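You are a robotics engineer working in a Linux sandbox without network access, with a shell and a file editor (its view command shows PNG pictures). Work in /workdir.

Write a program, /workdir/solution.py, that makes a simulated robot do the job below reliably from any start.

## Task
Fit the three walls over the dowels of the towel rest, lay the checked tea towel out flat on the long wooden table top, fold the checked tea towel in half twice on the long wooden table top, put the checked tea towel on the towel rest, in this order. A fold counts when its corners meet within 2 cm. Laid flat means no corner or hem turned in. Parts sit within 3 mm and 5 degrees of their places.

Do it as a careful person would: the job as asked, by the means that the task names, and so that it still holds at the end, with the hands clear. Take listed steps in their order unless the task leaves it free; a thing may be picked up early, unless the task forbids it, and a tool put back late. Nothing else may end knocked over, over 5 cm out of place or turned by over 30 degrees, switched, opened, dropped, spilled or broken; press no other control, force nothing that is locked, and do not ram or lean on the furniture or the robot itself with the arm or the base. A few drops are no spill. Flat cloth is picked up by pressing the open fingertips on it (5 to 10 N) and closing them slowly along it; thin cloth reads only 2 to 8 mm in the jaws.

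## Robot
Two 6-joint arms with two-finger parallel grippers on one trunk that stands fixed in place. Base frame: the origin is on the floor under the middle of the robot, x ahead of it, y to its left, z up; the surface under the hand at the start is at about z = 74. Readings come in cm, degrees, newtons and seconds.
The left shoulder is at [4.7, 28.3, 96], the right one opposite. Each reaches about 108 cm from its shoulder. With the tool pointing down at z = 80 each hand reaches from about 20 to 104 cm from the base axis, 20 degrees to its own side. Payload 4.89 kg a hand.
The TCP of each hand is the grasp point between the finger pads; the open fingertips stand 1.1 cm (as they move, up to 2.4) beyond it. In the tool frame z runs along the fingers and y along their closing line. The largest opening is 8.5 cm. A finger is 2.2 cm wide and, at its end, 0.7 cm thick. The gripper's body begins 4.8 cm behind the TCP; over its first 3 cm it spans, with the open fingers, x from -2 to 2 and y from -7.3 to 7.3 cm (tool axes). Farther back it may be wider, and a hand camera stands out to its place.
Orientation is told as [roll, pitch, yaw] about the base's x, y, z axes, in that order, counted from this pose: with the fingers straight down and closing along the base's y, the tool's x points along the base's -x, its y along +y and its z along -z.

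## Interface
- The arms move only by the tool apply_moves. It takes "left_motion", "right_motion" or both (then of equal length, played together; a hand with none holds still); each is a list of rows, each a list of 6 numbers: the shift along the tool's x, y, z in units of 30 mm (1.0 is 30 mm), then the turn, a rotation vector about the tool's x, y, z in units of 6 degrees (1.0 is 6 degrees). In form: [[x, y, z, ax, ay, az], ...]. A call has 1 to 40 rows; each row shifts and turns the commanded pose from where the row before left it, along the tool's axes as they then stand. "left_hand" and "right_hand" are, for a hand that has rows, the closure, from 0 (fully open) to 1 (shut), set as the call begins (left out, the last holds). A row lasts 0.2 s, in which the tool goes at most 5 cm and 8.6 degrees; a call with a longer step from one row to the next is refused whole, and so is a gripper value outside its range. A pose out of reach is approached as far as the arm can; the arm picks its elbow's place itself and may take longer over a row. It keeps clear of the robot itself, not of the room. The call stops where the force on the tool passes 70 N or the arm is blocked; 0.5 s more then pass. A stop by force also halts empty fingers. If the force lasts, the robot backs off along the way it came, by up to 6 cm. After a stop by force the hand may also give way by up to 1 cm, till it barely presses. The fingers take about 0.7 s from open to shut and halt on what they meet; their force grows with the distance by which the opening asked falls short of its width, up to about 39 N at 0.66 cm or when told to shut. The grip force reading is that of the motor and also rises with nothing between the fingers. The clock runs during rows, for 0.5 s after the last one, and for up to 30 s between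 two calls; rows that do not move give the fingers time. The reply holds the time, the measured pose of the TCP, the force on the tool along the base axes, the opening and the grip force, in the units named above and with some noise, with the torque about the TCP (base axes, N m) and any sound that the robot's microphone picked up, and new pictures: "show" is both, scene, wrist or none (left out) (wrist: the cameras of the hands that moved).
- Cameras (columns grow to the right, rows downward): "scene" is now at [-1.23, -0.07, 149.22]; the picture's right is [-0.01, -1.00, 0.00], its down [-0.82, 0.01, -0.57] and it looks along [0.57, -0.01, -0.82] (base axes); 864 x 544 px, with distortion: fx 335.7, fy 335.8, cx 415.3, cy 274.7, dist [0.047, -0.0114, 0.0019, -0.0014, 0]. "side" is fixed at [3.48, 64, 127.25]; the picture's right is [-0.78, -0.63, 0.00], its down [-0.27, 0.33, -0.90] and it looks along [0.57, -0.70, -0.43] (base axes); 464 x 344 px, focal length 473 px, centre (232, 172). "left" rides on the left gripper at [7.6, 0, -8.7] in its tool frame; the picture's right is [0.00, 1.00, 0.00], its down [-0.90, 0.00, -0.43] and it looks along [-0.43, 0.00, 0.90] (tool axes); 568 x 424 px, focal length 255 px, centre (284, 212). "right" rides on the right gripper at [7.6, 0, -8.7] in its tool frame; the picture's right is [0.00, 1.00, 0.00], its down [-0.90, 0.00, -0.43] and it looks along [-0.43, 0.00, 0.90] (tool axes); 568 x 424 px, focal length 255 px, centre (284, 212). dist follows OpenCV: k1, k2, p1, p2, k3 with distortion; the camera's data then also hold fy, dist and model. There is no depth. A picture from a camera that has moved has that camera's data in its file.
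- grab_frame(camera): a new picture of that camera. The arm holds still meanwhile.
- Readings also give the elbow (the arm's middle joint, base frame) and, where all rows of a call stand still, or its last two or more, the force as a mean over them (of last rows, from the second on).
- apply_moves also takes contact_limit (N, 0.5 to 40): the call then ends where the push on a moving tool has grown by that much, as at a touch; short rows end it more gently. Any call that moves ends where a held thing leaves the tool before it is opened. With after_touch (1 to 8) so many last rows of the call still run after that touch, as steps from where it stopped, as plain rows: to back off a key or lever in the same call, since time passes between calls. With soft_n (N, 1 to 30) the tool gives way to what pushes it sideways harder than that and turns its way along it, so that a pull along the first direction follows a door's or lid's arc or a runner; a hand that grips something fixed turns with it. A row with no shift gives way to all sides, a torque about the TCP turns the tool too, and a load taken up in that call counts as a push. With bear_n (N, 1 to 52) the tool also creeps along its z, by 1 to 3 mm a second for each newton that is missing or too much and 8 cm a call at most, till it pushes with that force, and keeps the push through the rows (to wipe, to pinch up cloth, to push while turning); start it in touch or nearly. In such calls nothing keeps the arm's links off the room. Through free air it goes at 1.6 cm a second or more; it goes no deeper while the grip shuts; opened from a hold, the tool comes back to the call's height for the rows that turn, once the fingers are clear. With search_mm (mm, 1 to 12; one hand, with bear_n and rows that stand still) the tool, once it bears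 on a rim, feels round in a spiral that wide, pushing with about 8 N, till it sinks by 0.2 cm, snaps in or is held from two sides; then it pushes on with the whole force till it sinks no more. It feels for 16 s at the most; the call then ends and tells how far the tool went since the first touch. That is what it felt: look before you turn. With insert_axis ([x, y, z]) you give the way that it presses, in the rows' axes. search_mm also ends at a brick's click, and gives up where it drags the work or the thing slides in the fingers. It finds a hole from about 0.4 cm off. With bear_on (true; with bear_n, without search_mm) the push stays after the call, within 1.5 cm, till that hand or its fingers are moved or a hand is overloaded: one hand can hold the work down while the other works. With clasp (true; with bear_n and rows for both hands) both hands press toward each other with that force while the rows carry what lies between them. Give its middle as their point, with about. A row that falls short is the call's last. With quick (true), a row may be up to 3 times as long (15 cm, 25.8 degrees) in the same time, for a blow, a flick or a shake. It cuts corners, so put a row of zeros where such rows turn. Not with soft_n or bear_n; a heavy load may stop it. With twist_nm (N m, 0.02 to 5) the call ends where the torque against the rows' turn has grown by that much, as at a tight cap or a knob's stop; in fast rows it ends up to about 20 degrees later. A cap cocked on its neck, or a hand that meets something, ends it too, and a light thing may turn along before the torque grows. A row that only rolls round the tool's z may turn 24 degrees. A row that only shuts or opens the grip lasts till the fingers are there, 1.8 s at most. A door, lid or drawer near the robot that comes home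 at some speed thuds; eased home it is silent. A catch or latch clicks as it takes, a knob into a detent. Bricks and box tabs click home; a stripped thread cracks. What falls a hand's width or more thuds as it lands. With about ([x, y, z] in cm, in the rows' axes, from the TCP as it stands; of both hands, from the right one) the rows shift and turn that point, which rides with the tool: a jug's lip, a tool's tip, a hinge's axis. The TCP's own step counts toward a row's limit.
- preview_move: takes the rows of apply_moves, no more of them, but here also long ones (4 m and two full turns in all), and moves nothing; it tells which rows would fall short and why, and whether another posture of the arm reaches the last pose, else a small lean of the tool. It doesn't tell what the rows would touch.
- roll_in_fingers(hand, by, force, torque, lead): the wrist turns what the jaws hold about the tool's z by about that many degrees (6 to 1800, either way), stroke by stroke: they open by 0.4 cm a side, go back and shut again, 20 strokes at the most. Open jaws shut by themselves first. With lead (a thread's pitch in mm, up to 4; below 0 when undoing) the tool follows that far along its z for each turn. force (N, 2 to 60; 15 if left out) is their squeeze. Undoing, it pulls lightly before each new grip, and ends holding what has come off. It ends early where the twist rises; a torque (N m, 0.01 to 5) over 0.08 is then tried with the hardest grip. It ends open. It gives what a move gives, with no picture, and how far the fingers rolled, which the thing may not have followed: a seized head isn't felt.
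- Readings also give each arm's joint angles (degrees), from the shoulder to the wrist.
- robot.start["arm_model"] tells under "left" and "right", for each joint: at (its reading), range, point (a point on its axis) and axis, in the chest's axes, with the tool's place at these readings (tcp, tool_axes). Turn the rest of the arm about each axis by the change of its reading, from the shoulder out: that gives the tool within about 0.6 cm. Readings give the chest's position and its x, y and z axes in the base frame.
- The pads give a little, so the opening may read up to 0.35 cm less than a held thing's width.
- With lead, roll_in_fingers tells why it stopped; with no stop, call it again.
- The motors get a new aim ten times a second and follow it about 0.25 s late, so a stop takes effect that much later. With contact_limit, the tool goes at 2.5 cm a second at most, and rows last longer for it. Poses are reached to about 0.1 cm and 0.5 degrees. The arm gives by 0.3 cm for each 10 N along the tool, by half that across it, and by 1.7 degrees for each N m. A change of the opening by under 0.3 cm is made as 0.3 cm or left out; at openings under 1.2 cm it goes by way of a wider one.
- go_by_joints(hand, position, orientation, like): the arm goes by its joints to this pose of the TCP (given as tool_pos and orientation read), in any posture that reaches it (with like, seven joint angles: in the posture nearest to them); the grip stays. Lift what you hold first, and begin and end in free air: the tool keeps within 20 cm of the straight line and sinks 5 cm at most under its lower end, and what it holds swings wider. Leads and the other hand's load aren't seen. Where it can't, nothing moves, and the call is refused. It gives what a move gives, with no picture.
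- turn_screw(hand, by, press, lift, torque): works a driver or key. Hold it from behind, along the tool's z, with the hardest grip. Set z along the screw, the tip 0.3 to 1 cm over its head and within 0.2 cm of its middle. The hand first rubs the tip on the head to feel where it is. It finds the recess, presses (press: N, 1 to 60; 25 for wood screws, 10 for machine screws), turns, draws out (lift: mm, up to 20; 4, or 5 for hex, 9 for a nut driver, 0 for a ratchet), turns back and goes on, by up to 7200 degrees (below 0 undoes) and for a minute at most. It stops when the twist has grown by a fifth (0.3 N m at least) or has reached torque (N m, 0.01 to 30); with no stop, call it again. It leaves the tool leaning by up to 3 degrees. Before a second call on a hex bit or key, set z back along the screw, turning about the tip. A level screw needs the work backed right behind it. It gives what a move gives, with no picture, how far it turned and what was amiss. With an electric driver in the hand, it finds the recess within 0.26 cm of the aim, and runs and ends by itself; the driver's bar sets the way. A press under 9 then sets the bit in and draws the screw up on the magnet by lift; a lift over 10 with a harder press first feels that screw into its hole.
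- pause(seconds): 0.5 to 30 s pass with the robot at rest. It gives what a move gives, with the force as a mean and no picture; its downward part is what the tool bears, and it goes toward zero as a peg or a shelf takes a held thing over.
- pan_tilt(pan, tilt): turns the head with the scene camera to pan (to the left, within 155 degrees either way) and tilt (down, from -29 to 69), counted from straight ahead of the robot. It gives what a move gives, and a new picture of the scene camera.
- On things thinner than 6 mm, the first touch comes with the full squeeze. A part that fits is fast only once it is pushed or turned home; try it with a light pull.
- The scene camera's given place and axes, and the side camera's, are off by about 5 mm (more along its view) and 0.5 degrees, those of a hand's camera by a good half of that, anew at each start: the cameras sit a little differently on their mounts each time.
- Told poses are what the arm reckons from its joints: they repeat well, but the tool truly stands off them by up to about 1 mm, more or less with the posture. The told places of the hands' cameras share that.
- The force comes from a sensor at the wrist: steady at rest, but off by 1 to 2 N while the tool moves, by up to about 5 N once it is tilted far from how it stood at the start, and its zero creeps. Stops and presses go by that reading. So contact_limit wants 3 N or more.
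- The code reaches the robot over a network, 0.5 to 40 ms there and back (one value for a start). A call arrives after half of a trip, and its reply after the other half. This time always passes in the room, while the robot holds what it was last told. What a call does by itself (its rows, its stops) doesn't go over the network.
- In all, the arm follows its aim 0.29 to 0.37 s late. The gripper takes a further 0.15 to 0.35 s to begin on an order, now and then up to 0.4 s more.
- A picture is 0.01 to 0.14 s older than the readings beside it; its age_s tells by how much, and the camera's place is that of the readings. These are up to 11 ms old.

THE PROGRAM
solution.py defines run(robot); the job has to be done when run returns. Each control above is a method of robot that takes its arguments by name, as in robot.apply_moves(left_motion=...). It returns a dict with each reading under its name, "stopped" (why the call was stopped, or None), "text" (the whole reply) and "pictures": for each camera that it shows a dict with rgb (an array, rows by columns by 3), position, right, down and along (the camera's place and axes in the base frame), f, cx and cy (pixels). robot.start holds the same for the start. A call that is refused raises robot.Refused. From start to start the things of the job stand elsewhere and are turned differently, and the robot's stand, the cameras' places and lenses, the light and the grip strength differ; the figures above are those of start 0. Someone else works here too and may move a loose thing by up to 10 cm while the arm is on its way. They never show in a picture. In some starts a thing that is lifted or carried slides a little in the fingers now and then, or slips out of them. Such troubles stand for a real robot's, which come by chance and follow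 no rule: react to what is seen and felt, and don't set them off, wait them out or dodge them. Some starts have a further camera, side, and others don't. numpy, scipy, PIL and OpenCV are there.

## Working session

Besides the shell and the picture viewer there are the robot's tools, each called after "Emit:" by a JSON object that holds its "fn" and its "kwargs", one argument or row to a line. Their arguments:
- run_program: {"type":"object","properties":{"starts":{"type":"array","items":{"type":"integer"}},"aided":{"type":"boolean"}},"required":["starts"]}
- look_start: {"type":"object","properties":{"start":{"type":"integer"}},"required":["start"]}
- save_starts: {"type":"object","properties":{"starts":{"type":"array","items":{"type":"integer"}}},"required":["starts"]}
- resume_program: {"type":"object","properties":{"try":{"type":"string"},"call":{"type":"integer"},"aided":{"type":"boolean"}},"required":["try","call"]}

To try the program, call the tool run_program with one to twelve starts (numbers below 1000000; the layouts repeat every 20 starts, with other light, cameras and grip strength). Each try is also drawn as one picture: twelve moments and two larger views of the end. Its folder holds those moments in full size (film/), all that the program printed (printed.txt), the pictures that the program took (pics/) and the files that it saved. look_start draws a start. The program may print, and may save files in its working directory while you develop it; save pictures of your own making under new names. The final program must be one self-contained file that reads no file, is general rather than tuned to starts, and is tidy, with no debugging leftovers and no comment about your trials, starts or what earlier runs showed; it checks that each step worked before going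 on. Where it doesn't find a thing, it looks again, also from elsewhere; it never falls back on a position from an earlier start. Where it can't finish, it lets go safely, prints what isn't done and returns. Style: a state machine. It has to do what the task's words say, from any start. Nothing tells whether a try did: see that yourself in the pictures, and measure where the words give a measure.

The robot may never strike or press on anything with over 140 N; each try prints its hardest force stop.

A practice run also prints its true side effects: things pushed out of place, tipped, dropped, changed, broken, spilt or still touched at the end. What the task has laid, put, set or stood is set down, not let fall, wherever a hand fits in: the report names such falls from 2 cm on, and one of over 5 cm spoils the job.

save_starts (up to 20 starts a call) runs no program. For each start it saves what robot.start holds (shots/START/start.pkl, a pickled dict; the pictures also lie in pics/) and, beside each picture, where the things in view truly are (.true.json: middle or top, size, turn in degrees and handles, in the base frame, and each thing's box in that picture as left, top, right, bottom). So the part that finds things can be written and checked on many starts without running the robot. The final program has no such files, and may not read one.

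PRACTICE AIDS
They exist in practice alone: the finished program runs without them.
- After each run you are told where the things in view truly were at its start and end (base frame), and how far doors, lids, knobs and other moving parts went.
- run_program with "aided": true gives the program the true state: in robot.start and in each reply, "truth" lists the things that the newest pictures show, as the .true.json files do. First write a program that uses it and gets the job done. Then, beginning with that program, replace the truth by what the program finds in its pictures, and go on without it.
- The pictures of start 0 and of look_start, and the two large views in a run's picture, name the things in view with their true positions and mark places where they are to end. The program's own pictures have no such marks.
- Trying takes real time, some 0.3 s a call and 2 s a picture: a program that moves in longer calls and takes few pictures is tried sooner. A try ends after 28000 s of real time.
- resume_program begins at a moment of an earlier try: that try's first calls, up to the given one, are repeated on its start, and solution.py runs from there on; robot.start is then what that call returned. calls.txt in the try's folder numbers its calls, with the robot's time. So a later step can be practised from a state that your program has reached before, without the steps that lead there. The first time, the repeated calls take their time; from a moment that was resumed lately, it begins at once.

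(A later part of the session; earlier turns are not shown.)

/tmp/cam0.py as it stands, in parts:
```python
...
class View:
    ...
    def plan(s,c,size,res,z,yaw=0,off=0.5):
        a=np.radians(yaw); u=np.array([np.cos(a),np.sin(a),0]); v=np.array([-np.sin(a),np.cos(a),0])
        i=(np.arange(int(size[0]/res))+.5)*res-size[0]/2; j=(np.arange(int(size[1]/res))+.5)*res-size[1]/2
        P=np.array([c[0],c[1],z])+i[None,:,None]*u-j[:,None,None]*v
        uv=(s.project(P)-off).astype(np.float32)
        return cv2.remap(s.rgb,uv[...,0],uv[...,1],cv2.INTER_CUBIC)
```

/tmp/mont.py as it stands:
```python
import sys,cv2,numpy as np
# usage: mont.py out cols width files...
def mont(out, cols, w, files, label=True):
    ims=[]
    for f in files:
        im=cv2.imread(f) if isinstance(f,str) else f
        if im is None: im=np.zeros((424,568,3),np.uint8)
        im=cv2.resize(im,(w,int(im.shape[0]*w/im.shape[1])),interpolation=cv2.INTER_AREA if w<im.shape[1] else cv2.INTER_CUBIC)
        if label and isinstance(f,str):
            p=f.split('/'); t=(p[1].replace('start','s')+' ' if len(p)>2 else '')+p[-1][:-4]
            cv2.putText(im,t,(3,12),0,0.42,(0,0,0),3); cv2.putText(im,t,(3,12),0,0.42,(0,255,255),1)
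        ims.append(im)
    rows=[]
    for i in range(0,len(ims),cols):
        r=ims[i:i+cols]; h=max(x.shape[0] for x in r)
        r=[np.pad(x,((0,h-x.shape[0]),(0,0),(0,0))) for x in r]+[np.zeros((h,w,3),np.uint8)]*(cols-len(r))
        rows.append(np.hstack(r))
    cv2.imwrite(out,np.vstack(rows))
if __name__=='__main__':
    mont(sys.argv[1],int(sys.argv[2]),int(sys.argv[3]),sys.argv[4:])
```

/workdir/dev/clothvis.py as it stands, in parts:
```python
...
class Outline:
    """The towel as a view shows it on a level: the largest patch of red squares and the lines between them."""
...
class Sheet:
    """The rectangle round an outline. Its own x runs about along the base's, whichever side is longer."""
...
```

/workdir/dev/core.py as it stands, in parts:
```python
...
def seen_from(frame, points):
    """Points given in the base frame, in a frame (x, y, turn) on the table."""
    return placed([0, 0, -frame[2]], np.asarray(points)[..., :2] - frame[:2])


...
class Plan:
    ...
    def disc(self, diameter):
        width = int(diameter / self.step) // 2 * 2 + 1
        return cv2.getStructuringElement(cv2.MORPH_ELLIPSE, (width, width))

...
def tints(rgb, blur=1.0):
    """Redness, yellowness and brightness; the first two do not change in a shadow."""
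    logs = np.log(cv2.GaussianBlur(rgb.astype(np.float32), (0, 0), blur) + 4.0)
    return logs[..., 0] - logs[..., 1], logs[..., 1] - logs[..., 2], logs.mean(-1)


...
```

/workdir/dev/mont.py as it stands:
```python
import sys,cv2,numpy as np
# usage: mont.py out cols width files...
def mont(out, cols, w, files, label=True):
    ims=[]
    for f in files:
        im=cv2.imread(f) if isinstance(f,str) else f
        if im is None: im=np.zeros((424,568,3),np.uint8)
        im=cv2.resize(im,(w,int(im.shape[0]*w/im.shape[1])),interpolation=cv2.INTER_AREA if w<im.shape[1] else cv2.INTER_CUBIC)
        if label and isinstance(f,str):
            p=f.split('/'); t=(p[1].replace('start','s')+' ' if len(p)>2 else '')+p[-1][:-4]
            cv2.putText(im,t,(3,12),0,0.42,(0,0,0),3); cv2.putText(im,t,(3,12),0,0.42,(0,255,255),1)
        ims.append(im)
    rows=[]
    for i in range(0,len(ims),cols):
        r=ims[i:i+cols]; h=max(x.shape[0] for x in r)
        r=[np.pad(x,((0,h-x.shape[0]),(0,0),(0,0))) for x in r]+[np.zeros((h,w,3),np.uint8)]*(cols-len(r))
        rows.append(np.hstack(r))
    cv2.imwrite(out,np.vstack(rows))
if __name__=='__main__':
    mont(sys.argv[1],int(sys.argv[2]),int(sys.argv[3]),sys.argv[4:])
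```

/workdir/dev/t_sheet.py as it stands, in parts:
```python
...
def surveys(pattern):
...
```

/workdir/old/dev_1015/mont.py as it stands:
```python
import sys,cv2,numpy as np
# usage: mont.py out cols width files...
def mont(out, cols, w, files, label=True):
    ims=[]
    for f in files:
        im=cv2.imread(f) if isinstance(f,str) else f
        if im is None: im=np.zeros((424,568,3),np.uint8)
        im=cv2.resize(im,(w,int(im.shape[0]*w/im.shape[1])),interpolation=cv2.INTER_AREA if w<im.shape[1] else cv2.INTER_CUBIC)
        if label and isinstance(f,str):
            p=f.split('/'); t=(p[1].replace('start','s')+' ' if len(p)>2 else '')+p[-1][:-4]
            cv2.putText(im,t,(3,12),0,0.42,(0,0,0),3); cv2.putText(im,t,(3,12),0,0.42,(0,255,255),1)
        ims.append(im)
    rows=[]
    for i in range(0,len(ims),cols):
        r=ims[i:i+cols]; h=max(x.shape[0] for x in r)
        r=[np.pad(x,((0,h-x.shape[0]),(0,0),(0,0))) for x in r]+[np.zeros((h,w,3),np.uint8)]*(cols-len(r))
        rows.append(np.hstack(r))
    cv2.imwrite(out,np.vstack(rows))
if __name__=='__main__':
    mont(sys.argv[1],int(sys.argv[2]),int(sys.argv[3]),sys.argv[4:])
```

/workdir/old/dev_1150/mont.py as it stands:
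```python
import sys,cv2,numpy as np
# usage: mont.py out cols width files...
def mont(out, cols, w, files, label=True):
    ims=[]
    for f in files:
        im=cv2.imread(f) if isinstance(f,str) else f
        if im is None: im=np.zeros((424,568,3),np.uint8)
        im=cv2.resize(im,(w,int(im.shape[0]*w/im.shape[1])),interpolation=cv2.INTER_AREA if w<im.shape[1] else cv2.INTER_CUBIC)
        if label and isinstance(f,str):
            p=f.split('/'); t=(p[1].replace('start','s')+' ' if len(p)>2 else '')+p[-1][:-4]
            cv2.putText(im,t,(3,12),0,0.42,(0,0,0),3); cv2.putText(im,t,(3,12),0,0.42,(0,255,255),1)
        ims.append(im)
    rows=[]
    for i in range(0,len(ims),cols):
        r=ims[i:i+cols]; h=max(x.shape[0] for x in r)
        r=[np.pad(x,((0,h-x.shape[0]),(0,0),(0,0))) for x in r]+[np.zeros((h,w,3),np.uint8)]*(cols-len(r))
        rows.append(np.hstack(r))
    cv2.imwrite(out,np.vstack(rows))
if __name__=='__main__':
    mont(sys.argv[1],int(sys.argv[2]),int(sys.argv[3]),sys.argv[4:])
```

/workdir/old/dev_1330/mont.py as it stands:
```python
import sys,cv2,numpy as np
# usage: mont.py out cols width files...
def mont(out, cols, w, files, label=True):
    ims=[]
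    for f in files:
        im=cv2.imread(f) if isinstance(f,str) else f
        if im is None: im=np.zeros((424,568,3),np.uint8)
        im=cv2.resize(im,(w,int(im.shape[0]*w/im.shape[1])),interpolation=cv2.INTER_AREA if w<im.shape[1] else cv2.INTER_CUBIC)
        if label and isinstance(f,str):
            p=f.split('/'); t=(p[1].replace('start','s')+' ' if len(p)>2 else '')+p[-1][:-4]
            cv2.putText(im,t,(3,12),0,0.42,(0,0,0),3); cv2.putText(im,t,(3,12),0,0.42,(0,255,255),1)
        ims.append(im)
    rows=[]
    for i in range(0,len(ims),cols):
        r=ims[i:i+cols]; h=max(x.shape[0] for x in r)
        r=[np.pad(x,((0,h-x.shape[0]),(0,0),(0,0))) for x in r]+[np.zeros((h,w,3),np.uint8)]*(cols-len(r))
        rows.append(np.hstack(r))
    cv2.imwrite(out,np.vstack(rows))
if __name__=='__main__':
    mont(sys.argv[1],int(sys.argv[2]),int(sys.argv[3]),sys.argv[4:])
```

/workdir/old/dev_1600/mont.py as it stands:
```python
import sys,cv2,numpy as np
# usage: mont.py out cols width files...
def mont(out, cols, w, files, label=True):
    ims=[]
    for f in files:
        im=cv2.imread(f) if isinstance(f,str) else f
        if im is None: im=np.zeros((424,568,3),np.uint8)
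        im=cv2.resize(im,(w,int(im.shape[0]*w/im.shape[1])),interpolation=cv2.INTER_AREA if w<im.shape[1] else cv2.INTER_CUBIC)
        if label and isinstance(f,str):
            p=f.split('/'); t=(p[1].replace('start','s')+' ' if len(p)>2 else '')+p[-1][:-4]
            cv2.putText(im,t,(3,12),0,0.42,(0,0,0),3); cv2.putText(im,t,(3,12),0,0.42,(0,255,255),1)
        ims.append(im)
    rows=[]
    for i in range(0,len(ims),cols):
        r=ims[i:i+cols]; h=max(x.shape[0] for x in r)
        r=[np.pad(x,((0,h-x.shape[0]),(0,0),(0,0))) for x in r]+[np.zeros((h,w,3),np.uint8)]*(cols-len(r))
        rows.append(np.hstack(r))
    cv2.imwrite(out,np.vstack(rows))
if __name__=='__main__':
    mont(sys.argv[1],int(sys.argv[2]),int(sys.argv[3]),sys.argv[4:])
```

```bash
cd /workdir && python3 dev/mont.py v/a.png 4 470 runs/047_start140/pics/{332,392}_left.png runs/047_start156/pics/{462,491}_left.png runs/046_start123/pics/{429,459}_left.png runs/046_start128/pics/282_left.png runs/047_start156/pics/469_scene.png runs/047_start156/pics/{482,498}_right.png
```

```text
(no output)
```

View /workdir/v/a.png

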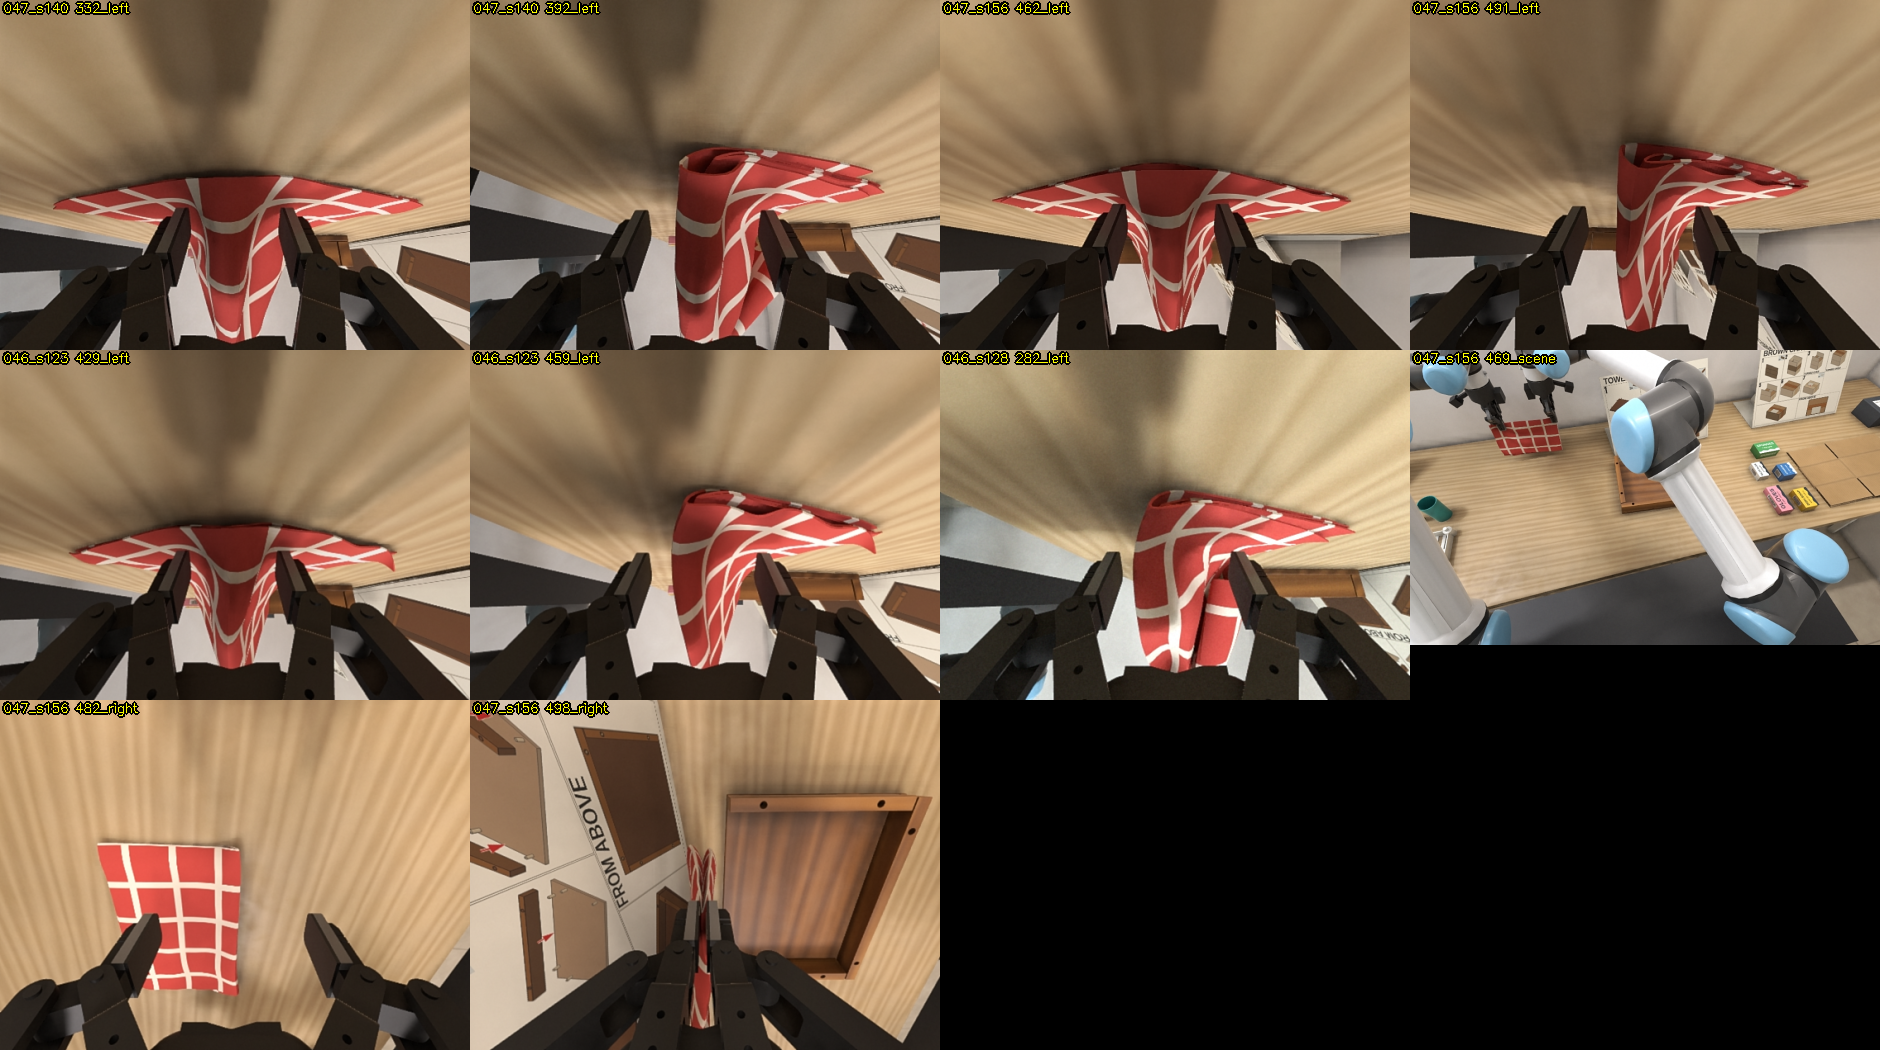

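```bash
cd /workdir && cat > dev/t_shear.py <<'E'
import sys
exec(open('/workdir/dev/t_sheet.py').read().split("if __name__")[0])
def grid_skew(o,turn):
    shade=cv2.GaussianBlur(tints(o.plan.rgb,0.7)[0],(0,0),1.2)
    slope=cv2.Sobel(shade,cv2.CV_32F,1,0)+1j*cv2.Sobel(shade,cv2.CV_32F,0,1)
    inner=ndimage.binary_erosion(o.mask,o.plan.disc(1.5))
    s=(slope[inner]*np.exp(-1j*np.radians(turn)))**2
    a=np.degrees(np.angle(s[s.real>0.7*abs(s)].sum()))/2; b=np.degrees(np.angle(-s[s.real<-0.7*abs(s)].sum()))/2
    return b-a
for r in ['042','043','044','046','047']:
    S=surveys(r+'_*')
    for i,(name,t,v,K,o) in enumerate(S):
        if o<0.965: continue
        O=Outline(v,K.mean(0),90); sh=Sheet(O); C=sh.corners
        order=[np.linalg.norm(K[:,:2]-c,axis=1).argmin() for c in C]; T=K[order,:2]
        e=lambda C:np.linalg.norm(C[0]-C[2])-np.linalg.norm(C[1]-C[3])
        nxt=S[i+1] if i+1<len(S) and S[i+1][0]==name and 0.45<S[i+1][4]<0.55 else None
        # side lines of the outline
        L=seen_from(sh.frame,O.points); fit=[]
        for ax in (0,1):
            half=sh.size[1-ax]/2-1.5; u=np.linspace(-half,half,15)
            mid=[(L[abs(L[:,1-ax]-x)<0.7,ax].min()+L[abs(L[:,1-ax]-x)<0.7,ax].max())/2 for x in u]
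            fit.append(np.degrees(np.polyfit(u,mid,1)[0]))
        print(name[-12:],int(t),'open',o,'true e %.1f'%e(T),'tips e %.1f'%e(C),'grid %.1f'%(grid_skew(O,sh.frame[2])*-0.86),'sides %.1f'%(sum(fit)*0.86),'HALF %.1f w %.1f'%(e(nxt[3][order,:2]),Sheet(Outline(nxt[2],nxt[3].mean(0),90)).size[0]) if nxt else '')
E
python3 dev/t_shear.py
```

```text
042_start41 879 open 1.0 true e 0.2 tips e -0.1 grid -0.1 sides 0.2 
042_start42 380 open 0.98 true e 1.0 tips e 1.7 grid -1.5 sides 1.3 HALF 1.5 w 29.9
042_start46 497 open 1.0 true e -0.5 tips e -0.8 grid 0.8 sides -0.9 HALF -0.9 w 29.9
042_start59 528 open 1.0 true e 0.3 tips e 0.4 grid -0.2 sides 0.2 HALF -0.1 w 29.7
042_start59 803 open 1.0 true e -0.8 tips e -1.1 grid 0.9 sides -1.1 HALF -1.3 w 29.9
043_start61 491 open 1.0 true e 2.7 tips e 1.5 grid -0.6 sides 0.6 
043_start61 527 open 1.0 true e 2.6 tips e 1.8 grid -0.3 sides 0.8 
043_start61 541 open 1.0 true e 2.6 tips e 1.8 grid -0.3 sides 0.8 
043_start61 580 open 1.0 true e 3.0 tips e 2.0 grid -0.6 sides 1.1 
043_start61 617 open 1.0 true e 2.7 tips e 1.8 grid -0.3 sides 0.8 
043_start61 631 open 1.0 true e 2.7 tips e 1.4 grid -0.4 sides 0.6 
043_start61 665 open 1.0 true e 2.8 tips e 1.7 grid -0.7 sides 0.8 
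043_start61 701 open 1.0 true e 2.8 tips e 1.7 grid -0.7 sides 0.8 
043_start61 714 open 1.0 true e 2.8 tips e 1.7 grid -0.6 sides 0.9 
043_start61 751 open 1.0 true e 2.8 tips e 1.9 grid -0.5 sides 0.9 
043_start61 789 open 1.0 true e 2.6 tips e 1.9 grid -0.5 sides 0.8 
043_start61 802 open 1.0 true e 2.6 tips e 1.9 grid -0.6 sides 0.8 
043_start61 838 open 1.0 true e 0.8 tips e 1.0 grid -0.5 sides 0.7 
044_start83 537 open 0.97 true e -2.8 tips e -1.9 grid 0.5 sides 2.2 
044_start83 582 open 0.99 true e -4.3 tips e -2.1 grid 0.3 sides -3.9 
044_start83 629 open 0.98 true e -2.4 tips e -1.8 grid 0.7 sides -1.0 HALF -21.2 w 19.1
044_start83 833 open 0.99 true e 4.8 tips e 2.7 grid -1.1 sides 2.7 
044_start86 509 open 0.99 true e -2.9 tips e -1.6 grid 0.6 sides -1.0 
044_start86 538 open 1.0 true e -2.0 tips e -1.6 grid 0.2 sides -0.6 
044_start86 560 open 1.0 true e -2.4 tips e -2.1 grid 0.2 sides -1.9 
044_start90 475 open 0.98 true e 0.2 tips e 0.3 grid -0.0 sides 0.0 
044_start90 510 open 1.0 true e -0.1 tips e 0.1 grid 0.3 sides -0.4 HALF -0.2 w 29.6
044_start97 518 open 0.97 true e 2.1 tips e 1.4 grid -0.2 sides 2.0 
044_start97 732 open 1.0 true e -2.5 tips e -1.3 grid 0.6 sides -1.1 
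044_start97 770 open 1.0 true e -1.1 tips e -0.2 grid 0.3 sides -0.2 HALF -0.8 w 29.7
044_start98 352 open 0.99 true e 1.1 tips e 0.1 grid 0.4 sides 0.8 
044_start98 384 open 0.99 true e 1.4 tips e 0.4 grid 0.2 sides 0.7 
044_start98 441 open 0.99 true e 0.1 tips e -1.2 grid 0.1 sides -1.7 
044_start98 488 open 1.0 true e 0.9 tips e 0.7 grid 0.2 sides 1.9 
044_start98 634 open 0.99 true e 0.9 tips e 1.0 grid 0.2 sides 4.6 
046_start119 612 open 0.97 true e 0.1 tips e 0.2 grid 0.6 sides 0.0 
046_start119 814 open 1.0 true e 0.3 tips e 0.3 grid 0.3 sides -0.4 HALF -0.2 w 29.6
046_start123 617 open 1.0 true e -1.3 tips e -0.6 grid 0.4 sides -0.3 
046_start123 652 open 1.0 true e -1.2 tips e -0.6 grid 0.4 sides -0.4 HALF -1.4 w 29.9
046_start125 488 open 0.99 true e 2.7 tips e 1.9 grid -1.0 sides 0.5 
046_start125 863 open 0.99 true e 0.7 tips e 1.2 grid -0.9 sides 1.1 HALF 1.0 w 30.0
046_start128 347 open 1.0 true e 0.4 tips e 0.5 grid -0.4 sides 0.7 HALF 0.5 w 29.7
046_start128 876 open 1.0 true e -0.7 tips e -0.9 grid 1.2 sides -0.9 
046_start131 648 open 1.0 true e -1.5 tips e -1.4 grid 1.2 sides -1.1 
046_start131 677 open 1.0 true e -0.1 tips e -0.3 grid 0.4 sides -0.6 HALF -0.4 w 29.9
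047_start140 357 open 0.97 true e -0.4 tips e 0.5 grid -0.8 sides 0.5 
047_start140 429 open 0.99 true e 1.4 tips e 1.8 grid -2.0 sides 2.0 
047_start140 463 open 0.99 true e 1.4 tips e 1.6 grid -1.8 sides 1.6 HALF 1.6 w 30.1
047_start146 545 open 0.98 true e 1.6 tips e 1.8 grid -2.2 sides 2.2 
047_start146 579 open 0.99 true e 1.1 tips e 1.5 grid -1.7 sides 1.4 HALF 1.5 w 30.1
047_start150 554 open 0.97 true e 2.3 tips e 2.6 grid -2.4 sides 2.5 
047_start150 585 open 0.99 true e 2.0 tips e 2.3 grid -2.0 sides 2.2 
047_start150 616 open 0.98 true e 1.7 tips e 2.0 grid -1.8 sides 1.9 
047_start150 750 open 0.98 true e -1.8 tips e -1.5 grid 2.0 sides -2.2 
047_start150 779 open 0.99 true e -1.7 tips e -1.6 grid 1.8 sides -2.2 
047_start156 415 open 0.97 true e 0.6 tips e 1.3 grid -0.9 sides 1.6 
047_start156 478 open 0.97 true e 2.3 tips e 2.6 grid -2.6 sides 2.6 
047_start156 507 open 0.98 true e 2.2 tips e 2.2 grid -2.3 sides 2.5 
047_start156 670 open 0.99 true e 1.8 tips e 1.9 grid -1.8 sides 1.8 HALF 1.9 w 30.2
```

```bash
cd /workdir && awk '$1>=399 && $1<=406' runs/047_start156/trace.txt | cut -c1-420; echo; grep -B8 -A2 "passed its limit" runs/047_start142/trace.txt | cut -c1-420; echo; awk '$1>=286 && $1<=322' runs/047_start150/trace.txt | cut -c1-330; grep -n " 429\.\| 463\.\| 503\.\| 423\.\| 424\." runs/047_start140/calls.txt
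```

```text
400.0 apply_moves [17, 17] {'right_hand': 0.0, 'left_hand': 0.0} l [ 36.65  38.86  88.45 -89.5   -0.     0.1 ] F[0.  0.  0.3] w8.50 g0 r [38.95 -4.73 88.36 90.9  -0.1   0.1 ] F[ 0.1 -0.2  0.5] w8.50 g0  
402.1 apply_moves [7, 7] {'right_hand': 0.4, 'left_hand': 0.4} l [ 37.12  38.01  77.26 -89.5   -0.     0.1 ] F[-0.5 -0.4  0.5] w5.11 g0 r [39.28 -3.55 77.18 97.2   0.2   0.03] F[ 0.1 -0.3  1.1] w5.11 g0  
404.2 apply_moves [7, 7] {'bear_n': 7.0} l [ 37.17  38.03  76.22 -89.5   -0.     0.1 ] F[-0.7 -0.4  6.6] w5.14 g1 r [39.33 -3.51 76.18 97.2   0.2   0.03] F[-1.5 -1.2  8.1] w5.14 g2  
405.8 apply_moves [1, 1] {'bear_n': 7.0, 'right_hand': 0.7, 'left_hand': 0.7} l [ 37.08  38.09  76.62 -89.4   -0.1    0.1 ] F[-0.1 -0.1  0.2] w2.52 g0 r [39.38 -3.52 76.54 97.2   0.2   0.03] F[-0.6 -0.6  2.6] w2.55 g0 stopped in row 1 (left hand): the held thing left the tool; the commanded pose is now the measured one 

786.7 apply_moves [25, 25] {} l [ 34.96  37.51  76.87 -90.    -0.     0.1 ] F[ 0.2 -0.5  0.1] w0.25 g35 r [34.96 -5.74 77.   90.2  -0.    0.1 ] F[1.  1.  2.5] w0.43 g22  
788.3 apply_moves [1, 1] {'left_hand': 0.3529411764705882, 'right_hand': 0.3529411764705882} l [ 34.96  37.5   76.89 -90.1    0.     0.1 ] F[ 0.   0.5 -0.6] w5.51 g0 r [34.92 -5.73 76.97 90.2  -0.    0.  ] F[ 0.  -0.1  0.7] w5.51 g0  
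790.3 apply_moves [7, 7] {} l [ 34.94  37.56  90.35 -90.1    0.     0.1 ] F[-0.1  0.4 -0.8] w5.51 g0 r [34.98 -5.69 90.4  90.2   0.1   0.  ] F[0.2 0.  0.2] w5.54 g0  
794.1 apply_moves [16] {'right_hand': 0.0} r [ 42.1  -31.98 108.44   0.1    0.1    0.2 ] F[-0.2 -0.2  0.1] w8.53 g0  
797.9 apply_moves [16] {'left_hand': 0.0} l [ 47.04  16.1  117.53   0.5    0.1   -0.2 ] F[-0.1  0.5 -0.9] w8.53 g0  
804.0 apply_moves [27, 27] {'left_hand': 0.0, 'right_hand': 0.0} l [ 33.42  37.42  88.41 113.8   -0.25   0.33] F[-0.4  0.5 -0.2] w8.53 g0 r [ 49.74   2.12  88.24 164.6   -0.1    0.03] F[ 0.  -0.5  1. ] w8.53 g0  
806.1 apply_moves [7, 7] {'left_hand': 0.4235294117647058, 'right_hand': 0.4235294117647058} l [ 33.12  37.34  77.17 121.1    0.24  -0.21] F[ 0.   0.4 -0.6] w4.93 g0 r [ 49.94   1.96  77.24 161.1    0.09  -0.03] F[-0.3 -0.6  0.9] w4.93 g0  
808.1 apply_moves [7, 7] {'bear_n': 7.0} l [ 33.13  37.38  76.08 121.1    0.05  -0.09] F[-1.1  0.7  9.9] w4.97 g2 r [ 50.01   2.02  76.23 161.1    0.09  -0.03] F[-1.1 -0.7  7.4] w4.97 g1  
809.3 apply_moves [1, 1] {'bear_n': 7.0, 'left_hand': 1.0, 'right_hand': 1.0} l [ 33.32  37.42  76.4  121.1    0.12  -0.39] F[2.4 0.4 3.7] w2.09 g0 r [ 50.12   2.04  76.55 161.1    0.13   0.06] F[-0.2 -0.3  4.7] w2.05 g0 stopped in row 1 (left hand): the force on the tool passed its limit at 70 N (the readings are from after the stop); the commanded pose is now the measured one 
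      ['stops so far: 1, the hardest at 70 N', 'stopped in row 1 (left hand): the force on the tool passed its limit at 70 N (the readings are from after the stop); the commanded pose is now the measured one']
812.0 apply_moves [1, 1] {'left_hand': 0.3529411764705882, 'right_hand': 0.3529411764705882} l [ 33.32  37.39  76.45 121.1   -0.07  -0.27] F[-0.8  0.7 -0.6] w5.51 g0 r [ 50.11   2.01  76.6  161.1    0.13   0.06] F[ 0.  -0.5  0.2] w5.54 g0  
      ['stops so far: 1, the hardest at 70 N']

291.1 apply_moves [28, 28] {'left_hand': 0.0, 'right_hand': 0.0} l [ 54.56  52.18  88.4  124.6    0.19   0.25] F[-0.2 -0.1  0.1] w8.52 g0 r [ 75.05  18.4   88.5  167.87   3.49  -5.15] F[ 0.6 -0.6  0.3] w8.48 g0  
293.1 apply_moves [7, 7] {'left_hand': 0.4235294117647058, 'right_hand': 0.4235294117647058} l [ 54.5   52.18  77.21 137.9   -0.42  -0.16] F[-0.1 -0.1 -0.1] w4.92 g0 r [ 75.13  18.27  77.08 168.02   1.08  -1.66] F[ 0.4 -0.1  0.1] w4.88 g0  
293.9 apply_moves [1] {} l [ 54.49  52.25  76.62 137.9    0.01  -0.14] F[-0.1 -0.5  0.2] w4.92 g0  
295.5 apply_moves [1] {'left_hand': 1.0} l [ 54.51  52.26  76.65 137.9    0.06   0.22] F[ 0.1 -0.2  0.9] w0.20 g39  
297.5 apply_moves [7] {'bear_n': 7.0} r [ 75.22  18.3   76.21 168.02   0.86  -1.72] F[-0.3 -0.1  6.5] w4.92 g1  
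303.3 apply_moves [1] {'bear_n': 7.0, 'right_hand': 1.0} r [ 75.28  18.36  76.46 168.11   0.89  -1.62] F[0.9 0.6 6.7] w0.04 g1  
304.3 apply_moves [2, 2] {'left_hand': 1.0, 'right_hand': 1.0} l [ 54.46  52.26  78.55 137.9    0.05   0.36] F[-0.1 -0.1 -1. ] w0.20 g39 r [ 75.19  18.28  77.92 168.11   0.71  -1.48] F[ 0.1 -0.1 -0.3] w0.00 g0  
305.9 apply_moves [5] {'right_hand': 0.0} r [ 75.16  18.25  88.44 168.65   3.4   -4.87] F[ 0.5 -0.3 -0.5] w8.48 g0  
307.9 apply_moves [7] {'right_hand': 0.3647058823529411} r [ 75.39  19.06  77.23 171.78   2.42  -3.48] F[0.3 0.1 0.3] w5.40 g0  
309.9 apply_moves [7] {'bear_n': 7.0} r [ 75.5   19.08  76.22 171.77   2.23  -3.46] F[-0.6  0.2  6.8] w5.44 g1  
311.7 apply_moves [1] {'bear_n': 7.0, 'right_hand': 1.0} r [ 75.54  19.05  76.5  171.69   2.49  -3.7 ] F[1.9 0.4 6.4] w0.00 g31  
312.7 apply_moves [2] {'right_hand': 1.0} r [ 75.52  19.04  78.17 171.68   2.4   -3.59] F[ 0.2 -0.1 -0.4] w0.00 g31  
314.3 apply_moves [5] {'right_hand': 0.0} r [ 75.75  18.95  88.31 172.27   4.11  -6.72] F[ 0.9 -0.7  0.1] w8.48 g0  
316.3 apply_moves [7] {'right_hand': 0.3058823529411764} r [ 75.47  20.24  77.18 173.75   3.27  -4.99] F[ 0.7 -0.6  0.5] w5.88 g0  
318.3 apply_moves [7] {'bear_n': 7.0} r [ 75.57  20.37  76.18 173.74   2.97  -4.96] F[-0.3 -0.8  7.5] w5.96 g2  
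320.3 apply_moves [1] {'bear_n': 7.0, 'right_hand': 1.0} r [ 75.58  20.29  76.47 173.65   3.26  -4.99] F[ 0.8 -1.6  6.6] w0.00 g30  
321.3 apply_moves [2] {'right_hand': 1.0} r [ 75.56  20.36  78.09 173.65   3.27  -4.9 ] F[ 0.   0.  -0.2] w0.00 g30  
239:239 423.5 s apply_moves
241:241 429.8 s apply_moves
242:242 429.8 s grab_frame
261:261 463.9 s apply_moves
262:262 463.9 s grab_frame
279:279 503.0 s apply_moves
280:280 503.0 s grab_frame
```

```bash
cd /workdir && python3 dev/mont.py v/a.png 6 300 $(ls runs/047_start150/sk_* | sed -n 8,13p) $(ls runs/047_start142/sk_* | grep -B3 -A1 -m1 "$(ls runs/047_start142/sk_* | tail -19 | head -1)") $(ls runs/047_start150/sk_* | sed -n 55,58p)
```

```text
(no output)
```

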